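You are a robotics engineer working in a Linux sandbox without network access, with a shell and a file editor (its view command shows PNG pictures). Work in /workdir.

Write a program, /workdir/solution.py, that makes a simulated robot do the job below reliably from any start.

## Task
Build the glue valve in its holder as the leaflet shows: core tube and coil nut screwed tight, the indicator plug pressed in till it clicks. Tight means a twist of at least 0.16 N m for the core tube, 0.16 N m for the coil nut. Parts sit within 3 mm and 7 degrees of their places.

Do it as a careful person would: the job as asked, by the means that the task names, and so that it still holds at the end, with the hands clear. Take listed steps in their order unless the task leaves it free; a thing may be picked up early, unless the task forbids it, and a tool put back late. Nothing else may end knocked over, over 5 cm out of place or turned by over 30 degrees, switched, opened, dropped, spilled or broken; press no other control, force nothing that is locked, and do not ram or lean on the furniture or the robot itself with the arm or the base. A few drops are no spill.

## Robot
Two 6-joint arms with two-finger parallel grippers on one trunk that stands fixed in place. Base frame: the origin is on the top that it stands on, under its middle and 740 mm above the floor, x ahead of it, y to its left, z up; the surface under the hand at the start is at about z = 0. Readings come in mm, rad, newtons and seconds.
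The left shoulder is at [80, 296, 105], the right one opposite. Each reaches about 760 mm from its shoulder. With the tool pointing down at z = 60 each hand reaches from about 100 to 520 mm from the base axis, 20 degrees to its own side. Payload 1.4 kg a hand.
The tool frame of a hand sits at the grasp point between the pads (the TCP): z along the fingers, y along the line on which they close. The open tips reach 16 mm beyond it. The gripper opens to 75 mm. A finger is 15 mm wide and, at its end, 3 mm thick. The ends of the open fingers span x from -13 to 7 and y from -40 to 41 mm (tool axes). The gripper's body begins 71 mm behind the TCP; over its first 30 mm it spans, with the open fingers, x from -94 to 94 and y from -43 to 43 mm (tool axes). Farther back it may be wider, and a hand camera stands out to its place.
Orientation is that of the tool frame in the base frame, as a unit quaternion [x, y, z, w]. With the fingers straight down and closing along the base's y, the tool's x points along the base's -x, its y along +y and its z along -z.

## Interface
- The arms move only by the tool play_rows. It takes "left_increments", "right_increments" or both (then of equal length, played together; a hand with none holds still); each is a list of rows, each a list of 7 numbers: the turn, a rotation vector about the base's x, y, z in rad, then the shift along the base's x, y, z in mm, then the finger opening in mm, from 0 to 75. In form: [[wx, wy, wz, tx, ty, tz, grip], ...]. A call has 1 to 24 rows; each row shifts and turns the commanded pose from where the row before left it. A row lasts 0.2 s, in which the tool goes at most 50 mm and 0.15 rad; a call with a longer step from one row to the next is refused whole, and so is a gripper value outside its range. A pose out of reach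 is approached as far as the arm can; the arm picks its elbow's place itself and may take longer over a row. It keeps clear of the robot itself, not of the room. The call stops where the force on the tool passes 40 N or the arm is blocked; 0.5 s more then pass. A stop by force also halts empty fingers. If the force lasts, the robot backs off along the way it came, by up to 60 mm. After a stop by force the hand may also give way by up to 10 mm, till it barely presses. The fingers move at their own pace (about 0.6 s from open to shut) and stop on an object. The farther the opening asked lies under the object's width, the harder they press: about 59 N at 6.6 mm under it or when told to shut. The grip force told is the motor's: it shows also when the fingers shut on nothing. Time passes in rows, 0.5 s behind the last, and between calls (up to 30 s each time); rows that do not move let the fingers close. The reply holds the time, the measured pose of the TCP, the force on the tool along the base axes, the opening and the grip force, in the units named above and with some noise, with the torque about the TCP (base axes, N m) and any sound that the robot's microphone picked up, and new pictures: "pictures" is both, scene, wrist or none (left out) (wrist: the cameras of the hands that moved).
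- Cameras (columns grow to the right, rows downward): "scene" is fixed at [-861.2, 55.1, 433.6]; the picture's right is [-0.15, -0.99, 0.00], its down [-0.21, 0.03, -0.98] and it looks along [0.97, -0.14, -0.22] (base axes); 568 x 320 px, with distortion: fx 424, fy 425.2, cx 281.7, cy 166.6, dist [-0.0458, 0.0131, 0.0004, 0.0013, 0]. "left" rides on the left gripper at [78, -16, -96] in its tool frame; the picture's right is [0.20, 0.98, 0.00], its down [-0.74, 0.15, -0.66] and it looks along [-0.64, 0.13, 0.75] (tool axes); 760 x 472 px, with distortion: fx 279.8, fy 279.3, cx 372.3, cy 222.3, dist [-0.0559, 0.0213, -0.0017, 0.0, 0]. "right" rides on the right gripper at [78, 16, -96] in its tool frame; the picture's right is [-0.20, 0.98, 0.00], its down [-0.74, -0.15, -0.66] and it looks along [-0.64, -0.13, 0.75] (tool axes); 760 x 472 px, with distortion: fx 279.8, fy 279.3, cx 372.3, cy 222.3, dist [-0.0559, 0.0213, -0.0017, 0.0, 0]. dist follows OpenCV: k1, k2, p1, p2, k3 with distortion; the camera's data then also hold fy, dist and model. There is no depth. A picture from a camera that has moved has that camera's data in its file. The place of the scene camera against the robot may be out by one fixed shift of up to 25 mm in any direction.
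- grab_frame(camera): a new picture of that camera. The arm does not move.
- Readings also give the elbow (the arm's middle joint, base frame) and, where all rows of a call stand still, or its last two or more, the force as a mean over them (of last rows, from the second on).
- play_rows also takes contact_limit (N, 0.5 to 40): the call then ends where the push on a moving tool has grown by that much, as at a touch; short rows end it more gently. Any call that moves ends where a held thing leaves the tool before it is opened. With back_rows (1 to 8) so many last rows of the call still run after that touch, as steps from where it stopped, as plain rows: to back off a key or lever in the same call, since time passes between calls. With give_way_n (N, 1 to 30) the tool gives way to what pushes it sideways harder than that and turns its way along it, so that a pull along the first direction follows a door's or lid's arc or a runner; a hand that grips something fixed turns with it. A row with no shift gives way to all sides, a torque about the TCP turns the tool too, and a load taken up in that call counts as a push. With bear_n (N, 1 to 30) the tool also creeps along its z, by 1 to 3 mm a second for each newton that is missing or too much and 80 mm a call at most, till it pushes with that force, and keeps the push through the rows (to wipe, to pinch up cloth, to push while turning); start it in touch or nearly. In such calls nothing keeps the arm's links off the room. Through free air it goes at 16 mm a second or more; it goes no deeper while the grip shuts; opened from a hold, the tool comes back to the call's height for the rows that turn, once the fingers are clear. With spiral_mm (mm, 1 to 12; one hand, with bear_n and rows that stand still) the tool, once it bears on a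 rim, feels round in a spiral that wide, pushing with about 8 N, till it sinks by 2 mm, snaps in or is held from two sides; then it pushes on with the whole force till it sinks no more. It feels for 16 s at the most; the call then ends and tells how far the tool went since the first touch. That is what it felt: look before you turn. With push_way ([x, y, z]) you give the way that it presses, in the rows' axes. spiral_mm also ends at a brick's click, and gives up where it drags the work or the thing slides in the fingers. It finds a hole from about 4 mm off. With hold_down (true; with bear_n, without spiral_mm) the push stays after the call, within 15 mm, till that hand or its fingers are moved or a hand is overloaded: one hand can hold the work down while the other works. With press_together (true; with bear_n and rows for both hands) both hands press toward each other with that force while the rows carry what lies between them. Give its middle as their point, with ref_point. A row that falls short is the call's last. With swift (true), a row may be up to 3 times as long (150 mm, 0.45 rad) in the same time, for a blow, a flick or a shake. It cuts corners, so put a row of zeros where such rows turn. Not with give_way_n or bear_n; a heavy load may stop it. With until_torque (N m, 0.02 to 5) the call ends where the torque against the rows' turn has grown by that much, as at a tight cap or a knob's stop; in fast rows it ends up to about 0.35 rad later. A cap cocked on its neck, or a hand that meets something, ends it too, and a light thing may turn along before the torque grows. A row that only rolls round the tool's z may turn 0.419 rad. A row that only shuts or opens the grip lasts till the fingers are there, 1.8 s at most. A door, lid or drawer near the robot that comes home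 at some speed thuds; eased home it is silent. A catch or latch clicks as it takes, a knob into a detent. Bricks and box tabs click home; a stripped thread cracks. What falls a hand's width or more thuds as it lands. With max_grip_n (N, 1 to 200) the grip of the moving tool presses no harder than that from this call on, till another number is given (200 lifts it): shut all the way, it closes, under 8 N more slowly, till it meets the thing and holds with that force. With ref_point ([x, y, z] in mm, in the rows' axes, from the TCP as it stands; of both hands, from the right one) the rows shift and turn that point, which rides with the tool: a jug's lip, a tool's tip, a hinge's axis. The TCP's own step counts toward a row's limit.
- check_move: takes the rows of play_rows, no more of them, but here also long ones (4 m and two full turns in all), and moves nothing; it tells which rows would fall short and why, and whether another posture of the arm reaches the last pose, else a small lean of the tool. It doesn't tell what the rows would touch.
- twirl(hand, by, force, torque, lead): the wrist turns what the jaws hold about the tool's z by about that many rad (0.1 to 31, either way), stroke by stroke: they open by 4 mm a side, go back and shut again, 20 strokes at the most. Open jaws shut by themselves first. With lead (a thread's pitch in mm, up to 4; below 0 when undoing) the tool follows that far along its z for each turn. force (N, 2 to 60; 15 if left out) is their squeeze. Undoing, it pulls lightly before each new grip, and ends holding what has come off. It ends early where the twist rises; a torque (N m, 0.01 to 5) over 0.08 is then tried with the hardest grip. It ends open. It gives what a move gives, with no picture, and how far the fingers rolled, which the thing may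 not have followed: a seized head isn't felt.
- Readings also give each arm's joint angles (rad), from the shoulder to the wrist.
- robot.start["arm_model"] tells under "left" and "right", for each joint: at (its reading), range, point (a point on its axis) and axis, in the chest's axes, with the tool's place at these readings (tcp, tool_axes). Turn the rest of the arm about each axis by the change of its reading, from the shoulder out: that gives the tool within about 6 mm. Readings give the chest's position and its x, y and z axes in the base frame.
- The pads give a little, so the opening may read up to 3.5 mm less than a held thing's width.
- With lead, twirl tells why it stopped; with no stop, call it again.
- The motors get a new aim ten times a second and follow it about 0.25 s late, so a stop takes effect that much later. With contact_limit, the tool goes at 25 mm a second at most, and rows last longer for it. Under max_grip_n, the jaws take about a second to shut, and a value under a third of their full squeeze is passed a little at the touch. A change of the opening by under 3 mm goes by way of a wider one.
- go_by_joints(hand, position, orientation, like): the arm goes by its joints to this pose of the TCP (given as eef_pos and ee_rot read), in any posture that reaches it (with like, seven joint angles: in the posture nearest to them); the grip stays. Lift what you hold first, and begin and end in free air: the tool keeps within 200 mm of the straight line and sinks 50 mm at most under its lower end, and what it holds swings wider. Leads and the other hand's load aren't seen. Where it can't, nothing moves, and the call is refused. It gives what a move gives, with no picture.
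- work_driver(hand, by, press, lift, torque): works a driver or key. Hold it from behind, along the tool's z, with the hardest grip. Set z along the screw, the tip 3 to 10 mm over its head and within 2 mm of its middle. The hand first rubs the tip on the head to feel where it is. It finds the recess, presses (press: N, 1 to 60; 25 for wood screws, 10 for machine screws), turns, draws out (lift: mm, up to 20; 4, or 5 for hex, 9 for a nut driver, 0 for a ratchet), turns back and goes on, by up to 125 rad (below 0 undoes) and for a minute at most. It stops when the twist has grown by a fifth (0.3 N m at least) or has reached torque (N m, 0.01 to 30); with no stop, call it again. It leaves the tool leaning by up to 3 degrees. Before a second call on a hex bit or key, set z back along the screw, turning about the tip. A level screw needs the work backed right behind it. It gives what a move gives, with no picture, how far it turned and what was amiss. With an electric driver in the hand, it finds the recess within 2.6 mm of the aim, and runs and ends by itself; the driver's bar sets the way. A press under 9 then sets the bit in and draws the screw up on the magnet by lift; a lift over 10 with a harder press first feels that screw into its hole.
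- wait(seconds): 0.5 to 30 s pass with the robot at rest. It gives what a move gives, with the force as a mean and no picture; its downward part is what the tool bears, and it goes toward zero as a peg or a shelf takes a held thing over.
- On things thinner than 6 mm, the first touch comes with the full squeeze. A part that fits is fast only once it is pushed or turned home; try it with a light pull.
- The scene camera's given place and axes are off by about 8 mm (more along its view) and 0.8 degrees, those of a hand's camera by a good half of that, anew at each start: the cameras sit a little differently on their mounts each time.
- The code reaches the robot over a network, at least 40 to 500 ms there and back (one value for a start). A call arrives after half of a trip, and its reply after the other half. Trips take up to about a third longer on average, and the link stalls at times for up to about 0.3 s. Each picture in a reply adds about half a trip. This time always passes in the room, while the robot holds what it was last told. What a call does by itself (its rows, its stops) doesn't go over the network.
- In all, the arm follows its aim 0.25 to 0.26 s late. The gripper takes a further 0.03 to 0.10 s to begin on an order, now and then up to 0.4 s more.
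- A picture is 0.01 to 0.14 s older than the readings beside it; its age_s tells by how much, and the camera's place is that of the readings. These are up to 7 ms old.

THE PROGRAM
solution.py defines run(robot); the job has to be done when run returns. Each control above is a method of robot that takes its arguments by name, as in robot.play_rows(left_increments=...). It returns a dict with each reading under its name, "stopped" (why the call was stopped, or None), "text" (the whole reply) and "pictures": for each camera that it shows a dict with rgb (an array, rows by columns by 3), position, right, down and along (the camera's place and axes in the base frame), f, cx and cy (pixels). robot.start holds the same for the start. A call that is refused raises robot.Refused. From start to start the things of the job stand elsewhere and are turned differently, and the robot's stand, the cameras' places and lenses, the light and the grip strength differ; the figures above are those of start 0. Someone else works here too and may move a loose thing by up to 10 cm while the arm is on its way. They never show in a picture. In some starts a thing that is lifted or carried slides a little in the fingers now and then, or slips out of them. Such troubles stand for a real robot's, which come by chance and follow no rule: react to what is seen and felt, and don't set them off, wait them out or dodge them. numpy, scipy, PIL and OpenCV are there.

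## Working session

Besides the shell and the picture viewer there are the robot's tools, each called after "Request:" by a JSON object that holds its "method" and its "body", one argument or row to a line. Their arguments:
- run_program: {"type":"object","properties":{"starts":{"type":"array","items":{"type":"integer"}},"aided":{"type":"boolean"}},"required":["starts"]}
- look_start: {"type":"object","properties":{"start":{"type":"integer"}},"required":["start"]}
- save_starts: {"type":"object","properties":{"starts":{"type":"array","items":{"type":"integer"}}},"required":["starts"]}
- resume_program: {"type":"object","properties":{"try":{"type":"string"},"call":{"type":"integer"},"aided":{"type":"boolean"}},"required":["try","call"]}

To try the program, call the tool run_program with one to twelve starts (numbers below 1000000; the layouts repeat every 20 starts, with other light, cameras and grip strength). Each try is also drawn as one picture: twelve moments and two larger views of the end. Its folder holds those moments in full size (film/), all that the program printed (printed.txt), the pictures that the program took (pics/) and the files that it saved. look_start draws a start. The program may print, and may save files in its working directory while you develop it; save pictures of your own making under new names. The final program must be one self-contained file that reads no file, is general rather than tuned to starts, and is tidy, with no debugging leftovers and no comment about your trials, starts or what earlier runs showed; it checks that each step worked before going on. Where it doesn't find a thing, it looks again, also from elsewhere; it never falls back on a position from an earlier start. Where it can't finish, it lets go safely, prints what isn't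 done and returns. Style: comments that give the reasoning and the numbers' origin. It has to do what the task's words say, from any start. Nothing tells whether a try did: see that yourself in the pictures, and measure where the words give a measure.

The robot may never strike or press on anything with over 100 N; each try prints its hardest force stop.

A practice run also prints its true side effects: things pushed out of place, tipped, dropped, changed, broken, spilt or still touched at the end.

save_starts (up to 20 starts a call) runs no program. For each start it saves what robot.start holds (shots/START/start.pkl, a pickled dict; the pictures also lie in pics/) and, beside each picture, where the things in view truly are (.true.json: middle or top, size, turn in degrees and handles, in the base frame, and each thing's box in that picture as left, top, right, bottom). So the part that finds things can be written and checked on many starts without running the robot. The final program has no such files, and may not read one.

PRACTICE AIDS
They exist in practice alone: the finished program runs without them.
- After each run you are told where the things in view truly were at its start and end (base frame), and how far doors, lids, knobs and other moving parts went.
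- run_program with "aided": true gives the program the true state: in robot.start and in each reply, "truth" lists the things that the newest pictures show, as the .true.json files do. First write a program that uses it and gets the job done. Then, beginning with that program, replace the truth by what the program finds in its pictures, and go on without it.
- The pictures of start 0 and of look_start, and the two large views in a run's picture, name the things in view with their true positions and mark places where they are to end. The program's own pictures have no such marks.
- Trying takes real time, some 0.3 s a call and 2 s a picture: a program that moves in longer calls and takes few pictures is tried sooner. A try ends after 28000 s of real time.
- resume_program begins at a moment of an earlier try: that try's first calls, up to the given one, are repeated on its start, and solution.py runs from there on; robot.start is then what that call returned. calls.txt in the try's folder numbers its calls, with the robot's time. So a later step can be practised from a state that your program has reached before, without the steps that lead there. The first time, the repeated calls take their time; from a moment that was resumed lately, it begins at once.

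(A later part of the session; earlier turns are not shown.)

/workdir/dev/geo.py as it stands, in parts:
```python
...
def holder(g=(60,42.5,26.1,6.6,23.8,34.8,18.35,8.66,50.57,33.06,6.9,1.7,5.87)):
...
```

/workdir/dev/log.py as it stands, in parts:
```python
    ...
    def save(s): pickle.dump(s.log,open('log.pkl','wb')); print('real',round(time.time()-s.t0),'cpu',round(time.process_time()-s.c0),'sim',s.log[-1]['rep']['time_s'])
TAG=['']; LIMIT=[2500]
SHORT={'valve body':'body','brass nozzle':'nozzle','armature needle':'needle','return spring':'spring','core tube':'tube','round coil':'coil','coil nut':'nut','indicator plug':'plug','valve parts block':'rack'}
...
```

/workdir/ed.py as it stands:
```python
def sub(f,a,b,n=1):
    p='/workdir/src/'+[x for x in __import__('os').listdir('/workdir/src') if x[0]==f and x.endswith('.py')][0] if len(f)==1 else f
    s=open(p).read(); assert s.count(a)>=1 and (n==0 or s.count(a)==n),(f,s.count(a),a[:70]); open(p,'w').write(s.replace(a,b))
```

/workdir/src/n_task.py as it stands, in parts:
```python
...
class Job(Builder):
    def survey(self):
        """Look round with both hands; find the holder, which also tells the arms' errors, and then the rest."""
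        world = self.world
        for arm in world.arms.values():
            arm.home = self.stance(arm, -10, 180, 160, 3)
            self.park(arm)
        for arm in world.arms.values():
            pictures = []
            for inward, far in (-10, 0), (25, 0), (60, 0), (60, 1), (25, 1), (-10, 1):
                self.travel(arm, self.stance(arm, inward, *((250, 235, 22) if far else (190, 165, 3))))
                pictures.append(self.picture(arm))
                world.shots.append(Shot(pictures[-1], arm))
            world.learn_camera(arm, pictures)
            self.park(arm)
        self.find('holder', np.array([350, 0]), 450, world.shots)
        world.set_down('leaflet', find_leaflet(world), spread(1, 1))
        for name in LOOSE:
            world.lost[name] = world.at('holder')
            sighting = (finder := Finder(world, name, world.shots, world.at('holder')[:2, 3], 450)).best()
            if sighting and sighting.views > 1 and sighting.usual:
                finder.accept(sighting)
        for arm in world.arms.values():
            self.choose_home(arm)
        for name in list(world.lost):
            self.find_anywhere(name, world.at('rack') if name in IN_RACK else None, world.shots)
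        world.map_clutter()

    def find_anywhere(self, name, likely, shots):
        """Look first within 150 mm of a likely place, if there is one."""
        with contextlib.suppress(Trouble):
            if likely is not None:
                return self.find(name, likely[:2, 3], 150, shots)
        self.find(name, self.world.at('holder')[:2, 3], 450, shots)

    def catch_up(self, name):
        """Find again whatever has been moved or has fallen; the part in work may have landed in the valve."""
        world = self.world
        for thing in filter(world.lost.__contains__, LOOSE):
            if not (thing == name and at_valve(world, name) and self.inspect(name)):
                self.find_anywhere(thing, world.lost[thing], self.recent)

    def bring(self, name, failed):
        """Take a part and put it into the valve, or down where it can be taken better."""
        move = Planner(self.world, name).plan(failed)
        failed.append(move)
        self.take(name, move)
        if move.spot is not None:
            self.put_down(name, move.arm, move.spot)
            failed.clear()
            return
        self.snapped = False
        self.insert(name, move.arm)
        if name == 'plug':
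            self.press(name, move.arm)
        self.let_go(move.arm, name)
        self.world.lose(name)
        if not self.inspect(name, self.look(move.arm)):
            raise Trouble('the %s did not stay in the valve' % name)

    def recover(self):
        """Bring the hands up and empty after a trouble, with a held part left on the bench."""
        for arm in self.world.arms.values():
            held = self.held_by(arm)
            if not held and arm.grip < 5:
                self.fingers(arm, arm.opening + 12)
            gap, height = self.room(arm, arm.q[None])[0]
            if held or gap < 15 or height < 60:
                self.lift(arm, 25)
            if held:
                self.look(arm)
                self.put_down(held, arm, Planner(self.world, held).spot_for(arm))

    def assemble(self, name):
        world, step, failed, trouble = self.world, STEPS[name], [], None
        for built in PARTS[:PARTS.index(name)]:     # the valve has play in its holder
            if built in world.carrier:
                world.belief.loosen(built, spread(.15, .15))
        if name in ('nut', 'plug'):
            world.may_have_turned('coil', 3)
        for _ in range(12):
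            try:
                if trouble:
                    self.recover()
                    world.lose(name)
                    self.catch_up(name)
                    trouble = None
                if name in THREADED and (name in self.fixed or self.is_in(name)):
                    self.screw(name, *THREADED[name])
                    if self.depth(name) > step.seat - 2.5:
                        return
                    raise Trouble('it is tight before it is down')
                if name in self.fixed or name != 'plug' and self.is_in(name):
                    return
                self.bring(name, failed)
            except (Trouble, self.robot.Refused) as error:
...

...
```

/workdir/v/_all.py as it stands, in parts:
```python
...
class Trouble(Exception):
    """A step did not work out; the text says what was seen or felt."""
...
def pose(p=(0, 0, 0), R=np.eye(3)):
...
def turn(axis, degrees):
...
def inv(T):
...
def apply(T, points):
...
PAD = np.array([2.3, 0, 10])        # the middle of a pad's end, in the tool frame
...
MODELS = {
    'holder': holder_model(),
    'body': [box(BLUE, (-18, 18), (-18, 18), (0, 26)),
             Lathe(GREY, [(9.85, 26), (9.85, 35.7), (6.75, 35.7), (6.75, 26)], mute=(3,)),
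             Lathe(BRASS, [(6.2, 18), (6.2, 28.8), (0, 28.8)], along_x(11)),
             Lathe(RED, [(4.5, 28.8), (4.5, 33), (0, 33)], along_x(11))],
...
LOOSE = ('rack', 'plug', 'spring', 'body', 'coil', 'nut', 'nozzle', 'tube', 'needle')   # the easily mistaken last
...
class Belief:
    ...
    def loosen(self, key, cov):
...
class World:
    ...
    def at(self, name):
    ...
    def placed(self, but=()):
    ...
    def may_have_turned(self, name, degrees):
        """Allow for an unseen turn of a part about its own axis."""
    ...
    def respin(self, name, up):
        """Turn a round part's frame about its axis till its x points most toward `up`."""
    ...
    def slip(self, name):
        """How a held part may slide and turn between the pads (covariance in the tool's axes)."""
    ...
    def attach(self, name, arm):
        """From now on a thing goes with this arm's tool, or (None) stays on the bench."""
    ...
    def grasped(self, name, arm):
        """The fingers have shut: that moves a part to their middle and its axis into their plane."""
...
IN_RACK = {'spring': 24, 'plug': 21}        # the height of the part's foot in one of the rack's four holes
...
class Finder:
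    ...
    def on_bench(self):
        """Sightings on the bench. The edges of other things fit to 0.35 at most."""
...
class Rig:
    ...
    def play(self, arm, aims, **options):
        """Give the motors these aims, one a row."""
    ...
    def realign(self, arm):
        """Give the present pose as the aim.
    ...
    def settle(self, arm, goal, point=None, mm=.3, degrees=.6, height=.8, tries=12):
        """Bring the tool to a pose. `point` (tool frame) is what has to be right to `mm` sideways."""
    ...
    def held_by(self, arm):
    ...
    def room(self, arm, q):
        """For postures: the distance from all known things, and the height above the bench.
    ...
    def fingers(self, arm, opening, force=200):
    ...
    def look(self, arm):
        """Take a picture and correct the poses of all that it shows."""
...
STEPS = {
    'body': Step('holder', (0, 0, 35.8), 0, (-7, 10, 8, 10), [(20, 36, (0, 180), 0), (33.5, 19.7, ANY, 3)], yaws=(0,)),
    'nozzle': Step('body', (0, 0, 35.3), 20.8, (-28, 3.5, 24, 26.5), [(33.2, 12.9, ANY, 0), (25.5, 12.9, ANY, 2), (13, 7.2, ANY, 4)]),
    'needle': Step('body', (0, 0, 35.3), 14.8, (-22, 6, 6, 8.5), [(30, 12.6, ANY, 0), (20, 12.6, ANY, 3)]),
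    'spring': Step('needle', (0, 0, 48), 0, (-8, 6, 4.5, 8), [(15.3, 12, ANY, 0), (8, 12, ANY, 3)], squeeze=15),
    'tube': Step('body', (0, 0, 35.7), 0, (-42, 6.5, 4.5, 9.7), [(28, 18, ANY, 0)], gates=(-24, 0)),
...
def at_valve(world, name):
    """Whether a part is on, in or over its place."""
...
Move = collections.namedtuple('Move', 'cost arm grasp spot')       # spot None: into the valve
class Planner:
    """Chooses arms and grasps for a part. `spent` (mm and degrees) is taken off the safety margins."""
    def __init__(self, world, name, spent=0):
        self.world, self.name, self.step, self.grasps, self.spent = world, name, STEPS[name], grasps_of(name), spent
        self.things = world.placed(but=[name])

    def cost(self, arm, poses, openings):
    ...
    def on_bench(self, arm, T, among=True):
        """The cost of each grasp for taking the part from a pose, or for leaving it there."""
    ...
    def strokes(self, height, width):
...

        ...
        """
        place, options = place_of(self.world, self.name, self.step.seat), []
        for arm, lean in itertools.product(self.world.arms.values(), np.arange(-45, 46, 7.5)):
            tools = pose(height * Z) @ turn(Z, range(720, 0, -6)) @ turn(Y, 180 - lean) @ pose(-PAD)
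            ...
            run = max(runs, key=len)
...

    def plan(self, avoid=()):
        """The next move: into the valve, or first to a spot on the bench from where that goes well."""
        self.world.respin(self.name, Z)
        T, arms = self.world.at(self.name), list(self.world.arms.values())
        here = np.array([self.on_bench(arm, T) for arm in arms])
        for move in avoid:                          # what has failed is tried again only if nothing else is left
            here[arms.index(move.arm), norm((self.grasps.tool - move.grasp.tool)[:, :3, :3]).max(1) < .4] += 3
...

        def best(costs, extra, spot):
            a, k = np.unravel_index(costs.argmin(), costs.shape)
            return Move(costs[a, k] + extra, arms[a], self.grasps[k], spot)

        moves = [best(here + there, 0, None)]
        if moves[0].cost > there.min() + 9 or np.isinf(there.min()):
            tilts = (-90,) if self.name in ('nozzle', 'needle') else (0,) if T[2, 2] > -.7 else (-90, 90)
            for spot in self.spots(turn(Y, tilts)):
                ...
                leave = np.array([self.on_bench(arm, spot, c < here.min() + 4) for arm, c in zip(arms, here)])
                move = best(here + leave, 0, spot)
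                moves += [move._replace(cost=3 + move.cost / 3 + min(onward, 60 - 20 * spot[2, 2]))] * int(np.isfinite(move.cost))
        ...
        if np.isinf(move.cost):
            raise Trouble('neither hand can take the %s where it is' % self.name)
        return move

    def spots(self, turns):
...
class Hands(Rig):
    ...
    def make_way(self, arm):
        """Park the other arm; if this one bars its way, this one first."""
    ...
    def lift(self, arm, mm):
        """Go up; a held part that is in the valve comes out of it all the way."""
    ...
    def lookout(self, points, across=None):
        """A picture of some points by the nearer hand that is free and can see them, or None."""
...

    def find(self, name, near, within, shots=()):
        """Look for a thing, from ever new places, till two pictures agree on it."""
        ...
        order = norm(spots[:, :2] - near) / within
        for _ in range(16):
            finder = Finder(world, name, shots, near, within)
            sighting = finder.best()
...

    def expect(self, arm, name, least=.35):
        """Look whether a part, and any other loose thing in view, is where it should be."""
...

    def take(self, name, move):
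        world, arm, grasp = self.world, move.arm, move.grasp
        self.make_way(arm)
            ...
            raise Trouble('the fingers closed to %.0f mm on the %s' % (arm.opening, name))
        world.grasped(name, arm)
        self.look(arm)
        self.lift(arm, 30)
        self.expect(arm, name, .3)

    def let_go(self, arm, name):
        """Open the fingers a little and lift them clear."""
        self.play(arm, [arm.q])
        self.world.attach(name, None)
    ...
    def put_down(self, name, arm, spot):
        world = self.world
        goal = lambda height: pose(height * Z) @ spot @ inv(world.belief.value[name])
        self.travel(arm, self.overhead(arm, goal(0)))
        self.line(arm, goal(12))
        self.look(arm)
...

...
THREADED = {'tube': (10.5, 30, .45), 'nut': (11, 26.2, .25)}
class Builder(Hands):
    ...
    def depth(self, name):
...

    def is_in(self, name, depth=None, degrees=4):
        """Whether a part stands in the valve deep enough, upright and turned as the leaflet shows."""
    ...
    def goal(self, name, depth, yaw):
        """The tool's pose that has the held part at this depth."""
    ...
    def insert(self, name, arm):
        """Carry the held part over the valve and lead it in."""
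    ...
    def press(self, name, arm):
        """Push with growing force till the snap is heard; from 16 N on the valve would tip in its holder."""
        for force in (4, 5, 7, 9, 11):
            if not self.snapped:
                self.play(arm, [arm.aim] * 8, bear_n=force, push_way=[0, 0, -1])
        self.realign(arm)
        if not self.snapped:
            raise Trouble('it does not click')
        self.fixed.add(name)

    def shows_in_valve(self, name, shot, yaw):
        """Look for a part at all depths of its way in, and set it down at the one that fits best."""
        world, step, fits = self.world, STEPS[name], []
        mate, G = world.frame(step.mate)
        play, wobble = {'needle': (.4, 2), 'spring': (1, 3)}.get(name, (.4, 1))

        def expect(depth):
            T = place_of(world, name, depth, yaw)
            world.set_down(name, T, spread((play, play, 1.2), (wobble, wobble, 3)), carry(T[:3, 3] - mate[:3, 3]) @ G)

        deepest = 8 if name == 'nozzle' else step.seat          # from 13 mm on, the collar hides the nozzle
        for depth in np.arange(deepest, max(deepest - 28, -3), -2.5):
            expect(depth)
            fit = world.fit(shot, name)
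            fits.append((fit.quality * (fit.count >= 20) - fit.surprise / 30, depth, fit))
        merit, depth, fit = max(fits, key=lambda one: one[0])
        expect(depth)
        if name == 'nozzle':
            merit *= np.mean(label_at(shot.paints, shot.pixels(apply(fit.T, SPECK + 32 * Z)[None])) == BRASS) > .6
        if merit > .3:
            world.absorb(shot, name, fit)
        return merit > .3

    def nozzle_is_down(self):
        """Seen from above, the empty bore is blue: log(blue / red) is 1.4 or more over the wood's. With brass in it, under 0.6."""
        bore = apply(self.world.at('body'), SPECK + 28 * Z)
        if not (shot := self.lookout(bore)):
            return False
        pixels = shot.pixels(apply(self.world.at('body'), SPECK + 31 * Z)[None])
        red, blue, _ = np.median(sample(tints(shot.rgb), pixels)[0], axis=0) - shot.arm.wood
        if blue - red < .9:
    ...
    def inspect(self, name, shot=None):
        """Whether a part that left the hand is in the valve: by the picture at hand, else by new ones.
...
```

```bash
cd /workdir && cat > /tmp/e.py <<'E'
from ed import sub
sub('l','''    def take(self, name, move):
        world, arm, grasp''','''    def seize(self, name, move):
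        world, arm, grasp''')
sub('l','''        world.grasped(name, arm)
        self.look(arm)
        self.lift(arm, 30)
        self.expect(arm, name, .3)
''','''        world.grasped(name, arm)
        self.look(arm)

    def take(self, name, move):
        self.seize(name, move)
        self.lift(move.arm, 30)
        self.expect(move.arm, name, .3)
''')
sub('l','''        goal = lambda height: pose(height * Z) @ spot @ inv(world.belief.value[name])
''','''        goal = lambda height: pose(height * Z) @ spot @ inv(world.belief.value[name])
        self.make_way(arm)
''')
sub('l','''    def find(self, name, near, within, shots=()):''','''    def find(self, name, near, within, shots, looks=16):''')
sub('l','''        for _ in range(16):
            finder''','''        for _ in range(looks):
            finder''')
sub('k','''    def plan(self, avoid=()):
        """The next move: into the valve, or first to a spot on the bench from where that goes well."""
        self.world.respin(self.name, Z)
        T, arms = self.world.at(self.name), list(self.world.arms.values())
        here = np.array([self.on_bench(arm, T) for arm in arms])
''','''    def cheapest(self, costs, spot=None):
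        a, k = np.unravel_index(np.argmin(costs), np.shape(costs))
        return Move(costs[a][k], self.arms[a], self.grasps[k], spot)

    def where_it_is(self):
        costs = np.array([self.on_bench(arm, self.world.at(self.name)) for arm in self.arms])
        if np.isinf(costs.min()):
            raise Trouble('neither hand can take the %s where it is' % self.name)
        return costs

    def plan(self, avoid=()):
        """The next move: into the valve, or first to a spot on the bench from where that goes well."""
        self.world.respin(self.name, Z)
        T, arms, here = self.world.at(self.name), self.arms, self.where_it_is()
''')
sub('k','''
        def best(costs, extra, spot):
            a, k = np.unravel_index(costs.argmin(), costs.shape)
            return Move(costs[a, k] + extra, arms[a], self.grasps[k], spot)

        moves = [best(here + there, 0, None)]
''','''        moves = [self.cheapest(here + there)]
''')
sub('k','move = best(here + leave, 0, spot)','move = self.cheapest(here + leave, spot)')
sub('k','''            raise Trouble('neither hand can take the %s where it is' % self.name)
        return move
''','''            raise Trouble('neither hand can bring the %s into the valve' % self.name)
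        return move
''')
sub('k','''        self.things = world.placed(but=[name])
''','''        self.things, self.arms = world.placed(but=[name]), list(world.arms.values())
''')
sub('k','itertools.product(self.world.arms.values(), np.arange(-45','itertools.product(self.arms, np.arange(-45')
sub('m','def is_in(self, name, depth=None, degrees=4):','def is_in(self, name, depth=None, degrees=12):')
sub('m','''        """Push with growing force till the snap is heard; from 16 N on the valve would tip in its holder."""
        for force in (4, 5, 7, 9, 11):
            if not self.snapped:
                self.play(arm, [arm.aim] * 8, bear_n=force, push_way=[0, 0, -1])
        self.realign(arm)
        if not self.snapped:
            raise Trouble('it does not click')
        self.fixed.add(name)
''','''        """Push with growing force till the snap is heard; from 16 N on the valve would tip in its holder.

        A plug that sits askew in the fingers does not snap. Let go, it rights itself in the socket.
        """
        for _ in range(3):
            for force in (4, 5, 7, 9, 11):
                if not self.snapped:
                    self.play(arm, [arm.aim] * 8, bear_n=force, push_way=[0, 0, -1])
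            self.realign(arm)
            if self.snapped:
                return self.fixed.add(name)
            self.world.attach(name, None)
            self.fingers(arm, arm.opening + 8)
            self.fingers(arm, 0, STEPS[name].squeeze)
            self.world.grasped(name, arm)
            self.world.belief.loosen(name, self.world.slip(name))
            self.look(arm)
        raise Trouble('it does not click')

    def straighten(self, name):
        """Turn the coil on its tube till it points as the leaflet shows, before the nut clamps it."""
        world = self.world
        world.may_have_turned(name, 4)
        self.lookout(apply(world.at(name), MODELS[name][-1].corners))
        for _ in range(3):
            if self.is_in(name, degrees=3):
                return
            planner = Planner(world, name)
            move = planner.cheapest(planner.where_it_is())
            self.seize(name, move)
            try:
                for _ in range(2):
                    self.settle(move.arm, self.goal(name, self.depth(name), 180), PAD, 1, 1, 1.5, tries=6)
                    self.look(move.arm)
            finally:
                self.let_go(move.arm, name)
            world.may_have_turned(name, 2)
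            self.look(move.arm)
''')
sub('n','''    def find_anywhere(self, name, likely, shots):
        """Look first within 150 mm of a likely place, if there is one."""
        with contextlib.suppress(Trouble):
            if likely is not None:
                return self.find(name, likely[:2, 3], 150, shots)
        self.find(name, self.world.at('holder')[:2, 3], 450, shots)

    def catch_up(self, name):
        """Find again whatever has been moved or has fallen; the part in work may have landed in the valve."""
        world = self.world
        for thing in filter(world.lost.__contains__, LOOSE):
            if not (thing == name and at_valve(world, name) and self.inspect(name)):
                self.find_anywhere(thing, world.lost[thing], self.recent)
''','''    def catch_up(self, name):
        """Find again whatever has been moved or has fallen, first within 150 mm of where it was.

        The part in work may have landed in the valve. Other things can wait till their turn.
        """
        world = self.world
        for thing in filter(world.lost.__contains__, LOOSE):
            with contextlib.suppress(Trouble):
                if not (thing == name and at_valve(world, name) and self.inspect(name)):
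                    self.find(thing, world.lost[thing][:2, 3], 150, self.recent, 10)
        if name in world.lost:
            self.find(name, world.at('holder')[:2, 3], 450, self.recent, 24)
''')
sub('n','''            self.find_anywhere(name, world.at('rack') if name in IN_RACK else None, world.shots)
''','''            with contextlib.suppress(Trouble):
                in_rack = name in IN_RACK and 'rack' in world.carrier
                self.find(name, world.at('rack' if in_rack else 'holder')[:2, 3], 150 if in_rack else 450, world.shots)
''')
sub('n',"            world.lost[name] = world.at('holder')\n","            world.lost[name] = world.at('holder') @ pose(-100 * Y)\n")
sub('n','''        for arm in self.world.arms.values():
            held = self.held_by(arm)
            if not held and arm.grip < 5:
                self.fingers(arm, arm.opening + 12)
            gap, height = self.room(arm, arm.q[None])[0]
            if held or gap < 15 or height < 60:
                self.lift(arm, 25)
''','''        for arm in sorted(self.world.arms.values(), key=lambda arm: arm.T[2, 3]):
            if self.held_by(arm) == 'plug' and self.snapped:
                self.fixed.add('plug')
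                self.let_go(arm, 'plug')
            held = self.held_by(arm)
            if not held and arm.grip < 5:
                self.fingers(arm, arm.opening + 12)
            gap, height = self.room(arm, arm.q[None])[0]
            if held or height < (130 if gap < 15 else 60):
                with contextlib.suppress(Trouble):
                    self.lift(arm, 25)
            held = self.held_by(arm)
''')
sub('n','''        move = Planner(self.world, name).plan(failed)
        failed.append(move)
''','''        move = Planner(self.world, name).plan(failed)
        failed.append(move)
        self.snapped = False
''')
sub('n','''        self.snapped = False
        self.insert(name, move.arm)''','''        self.insert(name, move.arm)''')
sub('n','''                if trouble:
                    self.recover()''','''                if trouble or name in world.lost:
                    self.recover()''')
sub('n','''                if name in THREADED and (name in self.fixed or self.is_in(name)):
''','''                if name in THREADED and (name in self.fixed or self.is_in(name)):
                    if name == 'nut' and name not in self.fixed:
                        self.straighten('coil')
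''')
sub('n','''        if name in ('nut', 'plug'):
            world.may_have_turned('coil', 3)''','''        if name == 'plug':
            world.may_have_turned('coil', 3)''')
E
python3 /tmp/e.py; sed -i 's/LIMIT=\[2500\]/LIMIT=[1700]/' dev/log.py; sed -n 1,200p src/n_task.py
```

```text
# ---------------------------------------------------------------- the job

class Job(Builder):
    def survey(self):
        """Look round with both hands; find the holder, which also tells the arms' errors, and then the rest."""
        world = self.world
        for arm in world.arms.values():
            arm.home = self.stance(arm, -10, 180, 160, 3)
            self.park(arm)
        for arm in world.arms.values():
            pictures = []
            for inward, far in (-10, 0), (25, 0), (60, 0), (60, 1), (25, 1), (-10, 1):
                self.travel(arm, self.stance(arm, inward, *((250, 235, 22) if far else (190, 165, 3))))
                pictures.append(self.picture(arm))
                world.shots.append(Shot(pictures[-1], arm))
            world.learn_camera(arm, pictures)
            self.park(arm)
        self.find('holder', np.array([350, 0]), 450, world.shots)
        world.set_down('leaflet', find_leaflet(world), spread(1, 1))
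        for name in LOOSE:
            world.lost[name] = world.at('holder') @ pose(-100 * Y)
            sighting = (finder := Finder(world, name, world.shots, world.at('holder')[:2, 3], 450)).best()
            if sighting and sighting.views > 1 and sighting.usual:
                finder.accept(sighting)
        for arm in world.arms.values():
            self.choose_home(arm)
        for name in list(world.lost):
            with contextlib.suppress(Trouble):
                in_rack = name in IN_RACK and 'rack' in world.carrier
                self.find(name, world.at('rack' if in_rack else 'holder')[:2, 3], 150 if in_rack else 450, world.shots)
        world.map_clutter()

    def catch_up(self, name):
        """Find again whatever has been moved or has fallen, first within 150 mm of where it was.

        The part in work may have landed in the valve. Other things can wait till their turn.
        """
        world = self.world
        for thing in filter(world.lost.__contains__, LOOSE):
            with contextlib.suppress(Trouble):
                if not (thing == name and at_valve(world, name) and self.inspect(name)):
                    self.find(thing, world.lost[thing][:2, 3], 150, self.recent, 10)
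        if name in world.lost:
            self.find(name, world.at('holder')[:2, 3], 450, self.recent, 24)

    def bring(self, name, failed):
        """Take a part and put it into the valve, or down where it can be taken better."""
        move = Planner(self.world, name).plan(failed)
        failed.append(move)
        self.snapped = False
        self.take(name, move)
        if move.spot is not None:
            self.put_down(name, move.arm, move.spot)
            failed.clear()
            return
        self.insert(name, move.arm)
        if name == 'plug':
            self.press(name, move.arm)
        self.let_go(move.arm, name)
        self.world.lose(name)
        if not self.inspect(name, self.look(move.arm)):
            raise Trouble('the %s did not stay in the valve' % name)

    def recover(self):
        """Bring the hands up and empty after a trouble, with a held part left on the bench."""
        for arm in sorted(self.world.arms.values(), key=lambda arm: arm.T[2, 3]):
            if self.held_by(arm) == 'plug' and self.snapped:
                self.fixed.add('plug')
                self.let_go(arm, 'plug')
            held = self.held_by(arm)
            if not held and arm.grip < 5:
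                self.fingers(arm, arm.opening + 12)
            gap, height = self.room(arm, arm.q[None])[0]
            if held or height < (130 if gap < 15 else 60):
                with contextlib.suppress(Trouble):
                    self.lift(arm, 25)
            held = self.held_by(arm)
            if held:
                self.look(arm)
                self.put_down(held, arm, Planner(self.world, held).spot_for(arm))

    def assemble(self, name):
        world, step, failed, trouble = self.world, STEPS[name], [], None
        for built in PARTS[:PARTS.index(name)]:     # the valve has play in its holder
            if built in world.carrier:
                world.belief.loosen(built, spread(.15, .15))
        if name == 'plug':
            world.may_have_turned('coil', 3)
        for _ in range(12):
            try:
                if trouble or name in world.lost:
                    self.recover()
                    world.lose(name)
                    self.catch_up(name)
                    trouble = None
                if name in THREADED and (name in self.fixed or self.is_in(name)):
                    if name == 'nut' and name not in self.fixed:
                        self.straighten('coil')
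                    self.screw(name, *THREADED[name])
                    if self.depth(name) > step.seat - 2.5:
                        return
                    raise Trouble('it is tight before it is down')
                if name in self.fixed or name != 'plug' and self.is_in(name):
                    return
                self.bring(name, failed)
            except (Trouble, self.robot.Refused) as error:
                print(trouble := '%s: %s' % (name, error))
        raise Trouble('the %s is not in place' % name)

    def check(self):
        """Look at the finished valve from two sides."""
        world, outer, seen = self.world, ('body', 'coil', 'nut', 'plug'), set()
        for name in outer:
            world.belief.loosen(name, spread(1, 2))
        points = np.vstack([apply(world.at(name), part_points(name)[::4, :3]) for name in outer])
        for across in world.at('holder')[:3, :2].T:
            shot = self.lookout(points, across)
            seen |= {name for name, fit in shot.seen.items() if fit.quality > .3} if shot else set()
        amiss = [name for name in outer if name not in seen or not self.is_in(name, STEPS[name].seat - 2.5, 7)]
        print('Not seen in place at the end: %s.' % ', '.join(amiss) if amiss else 'The valve is built.')


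def run(robot):
    job, to_do = Job(robot), list(PARTS)
    try:
        job.survey()
        while to_do:
            job.assemble(to_do[0])
            to_do.pop(0)
        job.check()
    except (Trouble, robot.Refused) as trouble:
        print('Not done: %s (%s)' % (', '.join(to_do), trouble))
    with contextlib.suppress(Trouble, robot.Refused):
        job.recover()
        for arm in job.world.arms.values():
            job.park(arm)
```

```bash
cd /workdir; ls; wc -l src/*.py; cat b.sh; cat mk.py
```

```text
a1.py
a2.py
a3.py
a4.py
a5.py
b.sh
dev
ed.py
ld.py
lib.py
m.sh
mk.py
mont.py
obs.py
off.py
pics
rp.py
runs
shapes.py
shots
solution.py
src
start0
t1.py
t10.py
t11.py
t2.py
t3.py
t4.py
t5.py
t6.py
t7.py
t8.py
t9.py
tab.py
trace.txt
u1.py
u10.py
u11.py
u12.py
u13.py
u14.py
u15.py
u16.py
u2.py
u3.py
u4.py
u5.py
u6.py
u7.py
u8.py
u9.py
v
w1.py
w2.py
w3.py
w4.py
w5.py
w6.py
w7.py
w8.py
w9.py
x1.py
x2.py
x3.py
x4.py
x5.py
x6.py
y1.py
y2.py
y3.py
y4.py
y5.py
y6.py
y7.py
z1.py
z2.py
z3.py
z4.py
z5.py
z6.py
z7.py
z8.py
    98 src/a_head.py
   115 src/b_solids.py
    88 src/c_models.py
   152 src/d_view.py
    76 src/e_links.py
   141 src/f_belief.py
   250 src/g_world.py
   174 src/h_find.py
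    71 src/i_room.py
   183 src/j_motion.py
   206 src/k_plan.py
   173 src/l_handle.py
   272 src/m_build.py
   138 src/n_task.py
  2137 total
cd /workdir; python3 mk.py dev/log.py dev/common.py dev/${1:-e2}.py
import glob,sys
def source(skip=()):
    return ''.join(open(f).read() for f in sorted(glob.glob('/workdir/src/[a-z]_*.py')) if f.split('/')[-1][0] not in skip)
if __name__=='__main__':
    s=source()
    for f in sys.argv[1:]: s+='\n\n'+open(f).read()
    compile(s,'solution.py','exec'); open('/workdir/solution.py','w').write(s); print(s.count('\n'),'lines')
```

```bash
cd /workdir; wc -c src/*.py; cat src/a_head.py src/b_solids.py src/c_models.py
```

```text
  2424 src/a_head.py
  5457 src/b_solids.py
  4986 src/c_models.py
  7957 src/d_view.py
  3926 src/e_links.py
  6360 src/f_belief.py
 13318 src/g_world.py
 10732 src/h_find.py
  3347 src/i_room.py
  9521 src/j_motion.py
 12243 src/k_plan.py
  8929 src/l_handle.py
 14313 src/m_build.py
  6378 src/n_task.py
109891 total
"""Build the glue valve in its holder with two soft arms and their hand cameras.

Units are mm, rad and N; a pose is a 4 x 4 matrix; a small change of a pose is a
shift of its origin followed by a rotation vector (six numbers).
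"""
import collections
import contextlib
import functools
import itertools

import cv2
import numpy as np
from scipy.spatial import ConvexHull

HANDS = ('right', 'left')
DEG = np.pi / 180
X, Y, Z = np.eye(3)


class Trouble(Exception):
    """A step did not work out; the text says what was seen or felt."""


# ---------------------------------------------------------------- poses

def skew(v):
    return np.cross(np.eye(3), np.asarray(v, float)[..., None, :])


def rot(v):
    """Rotation matrix of a rotation vector, or of a stack of them."""
    K = skew(v)
    a = np.linalg.norm(v, axis=-1)[..., None, None]
    return np.eye(3) + np.sinc(a / np.pi) * K + np.sinc(a / 2 / np.pi) ** 2 / 2 * K @ K


def rotvec(T):
    return cv2.Rodrigues(np.ascontiguousarray(T[:3, :3]))[0].ravel()


def pose(p=(0, 0, 0), R=np.eye(3)):
    T = np.zeros(np.broadcast_shapes(np.shape(p)[:-1], R.shape[:-2]) + (4, 4))
    T[..., :3, :3], T[..., :3, 3], T[..., 3, 3] = R, p, 1
    return T


def turn(axis, degrees):
    return pose(R=rot(np.multiply.outer(np.radians(degrees), axis)))


def inv(T):
    return np.linalg.inv(T)


def apply(T, points):
    return np.asarray(points, float) @ T[:3, :3].T + T[:3, 3]


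def norm(v):
    return np.linalg.norm(v, axis=-1)


def unit(v):
    return v / np.maximum(norm(v), 1e-12)[..., None]


def nudge(T, change):
    return pose(T[:3, 3] + change[:3], rot(change[3:]) @ T[:3, :3])


def change_to(T, start):
    """The change that nudges `start` to T."""
    return np.r_[T[:3, 3] - start[:3, 3], rotvec(T[:3, :3] @ start[:3, :3].T)]


def carry(lever):
    """Maps the change of a pose to that of a point fixed to it, `lever` away."""
    M = np.eye(6)
    M[:3, 3:] = -skew(lever)
    return M


def twice(T):
    """Turns both halves of a change by the rotation of T."""
    return np.kron(np.eye(2), T[:3, :3])


def spread(mm, degrees):
    """Covariance of a pose from standard deviations (one number or three each)."""
    return np.diag(np.r_[np.ones(3) * mm, np.ones(3) * degrees * DEG] ** 2)


def heading(v):
    return np.degrees(np.arctan2(v[1], v[0]))


def angle_between(u, v):
    return np.degrees(np.arccos(np.clip(unit(u) @ unit(v), -1, 1)))


# ---------------------------------------------------------------- solids
# A model is a list of solids. Each solid tells the edges that an eye sees of it,
# where rays hit it, and how far points are from it.

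class Lathe:
    """A turned solid: (radius, height) points, up the outside and then inward."""

    def __init__(self, paint, profile, T=np.eye(4), mute=()):
        self.paint, self.profile, self.T, self.back = paint, np.array(profile, float), T, inv(T)
        self.rings = [p for i, p in enumerate(self.profile) if p[0] > .5 and i not in mute]
        (r0, z0), (r1, z1) = self.profile[:-1].T, self.profile[1:].T
        self.bands = np.array([r0, z0, r1, z1])
        self.walls = self.bands[:, z1 > z0] if (z1 > z0).any() else self.bands
        self.corners = apply(T, [(r * np.cos(a), r * np.sin(a), z) for r, z in profile for a in np.radians(range(0, 360, 30))])

    def edges(self, eye, gap):
        eye = apply(self.back, eye)
        points, ways = [np.zeros((0, 3))], [np.zeros((0, 3))]
        for r, z in self.rings:
            a = np.linspace(0, 2 * np.pi, max(8, int(2 * np.pi * r / gap)), endpoint=False)
            points.append(np.c_[r * np.cos(a), r * np.sin(a), z + 0 * a])
            ways.append(np.c_[-np.sin(a), np.cos(a), 0 * a])
        for r0, z0, r1, z1 in self.walls.T:
            if z1 - z0 < .9:
                continue
            # A cone's outline lies where its tangent plane passes through the eye.
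            c = (r0 + (r1 - r0) * (eye[2] - z0) / (z1 - z0)) / max(norm(eye[:2]), 1e-6)
            for a in np.arctan2(eye[1], eye[0]) + np.arccos(c) * np.array([1, -1]) if abs(c) < 1 else ():
                out = np.array([np.cos(a), np.sin(a), 0])
                add_line(points, ways, r0 * out + z0 * Z, r1 * out + z1 * Z, gap)
        return apply(self.T, np.vstack(points)), np.vstack(ways) @ self.T[:3, :3].T

    def hit(self, eye, rays):
        e, d = apply(self.back, eye), rays @ self.T[:3, :3]
        r0, z0, r1, z1 = self.bands[:, :, None]
        rise = np.where(z1 == z0, 1e-3, z1 - z0)
        slope = (r1 - r0) / rise
        u, w = r0 + slope * (e[2] - z0), slope * d[:, 2]
        a, b, c = d[:, 0] ** 2 + d[:, 1] ** 2 - w * w, d[:, :2] @ e[:2] - u * w, e[:2] @ e[:2] - u * u
        with np.errstate(all='ignore'):
            t = (np.sqrt(b * b - a * c) * [[[1]], [[-1]]] - b) / a
            share = (e[2] + t * d[:, 2] - z0) / rise
            return np.where((share >= 0) & (share <= 1) & (t > 0), t, np.inf).min((0, 1))

    def distance(self, points):
        p = apply(self.back, points)
        r0, z0, r1, z1 = self.walls[:, :, None]
        aside, along = norm(p[:, :2]) - np.maximum(r0, r1), np.maximum(z0 - p[:, 2], p[:, 2] - z1)
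        outside = np.hypot(np.maximum(aside, 0), np.maximum(along, 0))
        return (outside + np.minimum(np.maximum(aside, along), 0)).min(0)


class Hull:
    """A convex solid. `lines` is 'all', 'outline' or None: the edges that show."""

    def __init__(self, paint, corners, lines='all'):
        self.paint, self.corners, self.lines = paint, np.array(corners, float), lines
        hull = ConvexHull(self.corners)
        self.faces = hull.equations
        self.creases = sorted(
            (*sorted(np.delete(corner_ids, k)), f, g)
            for f, (corner_ids, beside) in enumerate(zip(hull.simplices, hull.neighbors))
            for k, g in enumerate(beside) if g > f and self.faces[f, :3] @ self.faces[g, :3] < .9999)

    def edges(self, eye, gap):
        points, ways = [np.zeros((0, 3))], [np.zeros((0, 3))]
        front = self.faces @ np.r_[eye, 1] > 0
        for i, j, f, g in self.creases if self.lines else ():
            if front[f] != front[g] or front[f] and self.lines == 'all':
                add_line(points, ways, self.corners[i], self.corners[j], gap)
        return np.vstack(points), np.vstack(ways)

    def hit(self, eye, rays):
        rate = rays @ self.faces[:, :3].T
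        t = -(self.faces @ np.r_[eye, 1]) / np.where(rate == 0, 1e-12, rate)
        enter, leave = np.where(rate < 0, t, -np.inf).max(1), np.where(rate >= 0, t, np.inf).min(1)
        return np.where((enter < leave) & (enter > 0), enter, np.inf)

    def distance(self, points):
        return (points @ self.faces[:, :3].T + self.faces[:, 3]).max(1)


def add_line(points, ways, a, b, gap):
    n = int(norm(b - a) / gap + .5)
    points.append(a + np.outer((np.arange(n) + .5) / max(n, 1), b - a))
    ways.append(np.tile(unit(b - a), (n, 1)))


def box(paint, x, y, z, lines='all'):
    return Hull(paint, list(itertools.product(x, y, z)), lines)


def corners_of(model):
    return np.vstack([solid.corners for solid in model])


def cast(placed, eye, rays):
    """How far each ray gets among (model, pose) pairs, and the paint that it meets (0: none)."""
    reach, paint = np.full(len(rays), np.inf), np.zeros(len(rays), np.uint8)
    for model, T in placed:
        e, d = apply(inv(T), eye), rays @ T[:3, :3]
        corners = corners_of(model)
        middle = (corners.min(0) + corners.max(0)) / 2 - e
        near = np.flatnonzero(middle @ middle - (d @ middle) ** 2 < norm(corners - e - middle).max() ** 2)
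        for solid in model if len(near) else ():
            far = solid.hit(e, d[near])
            first = far < reach[near]
            reach[near[first]], paint[near[first]] = far[first], solid.paint
    return reach, paint


def first_hit(placed, eye, rays):
    return cast(placed, eye, rays)[0]


# ---------------------------------------------------------------- the things' shapes
# Measured in close pictures. A part's origin is the middle of its lower end, z is its axis as
# it sits in the valve, and x points to the red inlet or the socket.

WOOD, BLUE, BRASS, GREY, BLACK, RED, HIDDEN = range(7)      # the paints that are told apart
MIRROR = 7                          # polished walls, which show the wood or the ceiling


def holder_model(g=(62, 44, 27, 6.7, 24.5, 35.8, 18.9, 8.9, 52.2, 34.1, 7.1, 1.75, 6)):
    a, b, c, plate, floor, top, pocket, notch, bolt_x, bolt_y, washer, thick, hole = g
    model = [box(RED, (-a, a), (-b, b), (0, plate)),
             box(GREY, (-c, c), (-c, c), (plate, floor)),
             box(GREY, (-c, -pocket), (-c, c), (floor, top)),
             box(GREY, (-28, 28), (-39, -33.5), (plate, plate + .1), None),       # the lettering
             Lathe(BLACK, [(hole, floor + .1), (0, floor + .1)])]
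    for s in (1, -1):
        model += [box(GREY, (-pocket, c), (s * pocket, s * c), (floor, top)),
                  box(GREY, (pocket, c), (s * notch, s * pocket), (floor, top))]
        for x in (bolt_x, -bolt_x):
            T = pose((x, s * bolt_y, plate))
            model += [Lathe(GREY, [(washer, 0), (washer, thick), (0, thick)], T, mute=(0,)),
                      Lathe(GREY, [(4.7, thick), (4.7, thick + 4), (0, thick + 4)], T, mute=(0, 1))]
    return model


PAD = np.array([2.3, 0, 10])        # the middle of a pad's end, in the tool frame


@functools.lru_cache(100)
def hand_model(opening):
    """The fingers, their rail and the motor, in the tool frame."""
    model = [box(BLACK, (-72, -10), (-64, 64), (-84, -60), None),
             box(BLACK, (-78, -8), (-43, 43), (-130, -84), None)]
    for s in (1, -1):
        tip = [(7.2, 3.2, 16.2), (7.2, -.2, 16.2), (-2.7, -.5, 13.8), (-2.7, 2.6, 13.8)]
        knee = [(7.4, 6.2, -8), (7.4, 0, -8), (-21.6, -.3, -8), (-21.6, 3, -8)]
        root = [(7.4, 26, -58), (7.4, 3.5, -58), (-62, 1.4, -58), (-62, 10, -58)]
        model += [Hull(BLACK, (np.array(ends + knee) + Y * opening / 2) * [1, s, 1], 'outline')
                  for ends in (tip, root)]
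    return model


def along_x(height):
    return pose((0, 0, height)) @ turn(Y, 90)


def band(paint, radius, low, high):
    return Lathe(paint, [(radius + .05, low), (radius + .05, high)])


MODELS = {
    'holder': holder_model(),
    'body': [box(BLUE, (-18, 18), (-18, 18), (0, 26)),
             Lathe(GREY, [(9.85, 26), (9.85, 35.7), (6.75, 35.7), (6.75, 26)], mute=(3,)),
             Lathe(BRASS, [(6.2, 18), (6.2, 28.8), (0, 28.8)], along_x(11)),
             Lathe(RED, [(4.5, 28.8), (4.5, 33), (0, 33)], along_x(11))],
    'nozzle': [Lathe(BRASS, [(0, 0), (.85, 0), (3.6, 8.3), (3.6, 20.5), (6.45, 20.8), (6.45, 34), (3.85, 34), (0, 26)],
                     mute=(2, 3))],
    'needle': [Lathe(GREY, [(0, 0), (.6, 0), (1.1, 2), (1.1, 14.3), (6.3, 14.8), (6.3, 40), (2.9, 40), (2.9, 48), (0, 48)],
                     mute=(2, 3)),
               band(BLACK, 6.3, 30.1, 32.8)],
    'spring': [Lathe(GREY, [(6, 0), (6, 18), (4.4, 18), (4.4, 0)], mute=(0, 3))],
    'tube': [Lathe(MIRROR, [(0, 0), (15, 0), (15, 13)]),
             Lathe(GREY, [(15, 13), (14.5, 13.9), (9, 13.9)], mute=(0, 1)),
             Lathe(MIRROR, [(9, 13.9), (9, 48.7)], mute=(0,)),
             Lathe(GREY, [(9, 48.7), (7.9, 50.2), (4, 50.2), (4, 63.1), (2.9, 65), (0, 65)], mute=(0,))],
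    'coil': [Lathe(BLACK, [(0, 0), (17.9, 0), (17.9, 35.8), (9.5, 35.8), (9.5, 0)], mute=(4,)),
             band(BRASS, 17.9, 27.6, 33.1), band(WOOD, 17.9, 2, 8.6),
             box(BLACK, (14, 44.8), (-10.9, 10.9), (6.3, 26)),
             box(BLACK, (24.8, 40.8), (-5.5, 5.5), (25, 26.05))],
    'nut': [Lathe(BRASS, [(0, 0), (10, 0), (10, 5.3), (13.1, 5.6), (13.1, 15), (12.3, 16), (4.6, 16), (4.6, 0)],
                  mute=(1, 2, 7))],
    'plug': [box(GREY, (-10.8, 10.8), (-8.9, 8.9), (9, 32.8)),
             Lathe(BRASS, [(3.2, 32.8), (3.2, 35), (0, 35)], mute=(1,)),
             box(BLACK, (-7.5, 7.5), (-5, 5), (0, 9))],
    'rack': [box(BLACK, (-90, 90), (-26, 26), (0, 30))],
    'leaflet': [Hull(HIDDEN, [(x, y, z) for x in (-216, 216) for y, z in ((-98, 0), (40, 275), (96, 0))]),
                box(HIDDEN, (-2000, 2000), (110, 300), (0, 2000))],         # the wall behind it
}
# The mast and the arms' feet, as thick as the robot's own guard takes them (asked with check_move).
MOUNTS = [Lathe(HIDDEN, [(62, 0), (62, 130), (34, 150), (34, 900)]),
          *(Lathe(HIDDEN, [(76, 0), (76, 125), (0, 125)], pose((60, y, 0))) for y in (-300, 300)),
          *(box(HIDDEN, (22, 102), (y - 97, y + 97), (0, 8)) for y in (-300, 300))], np.eye(4)
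PARTS = ('body', 'nozzle', 'needle', 'spring', 'tube', 'coil', 'nut', 'plug')     # the leaflet's order
ROUND = ('nozzle', 'needle', 'spring', 'tube', 'nut')
LOOSE = ('rack', 'plug', 'spring', 'body', 'coil', 'nut', 'nozzle', 'tube', 'needle')   # the easily mistaken last
```

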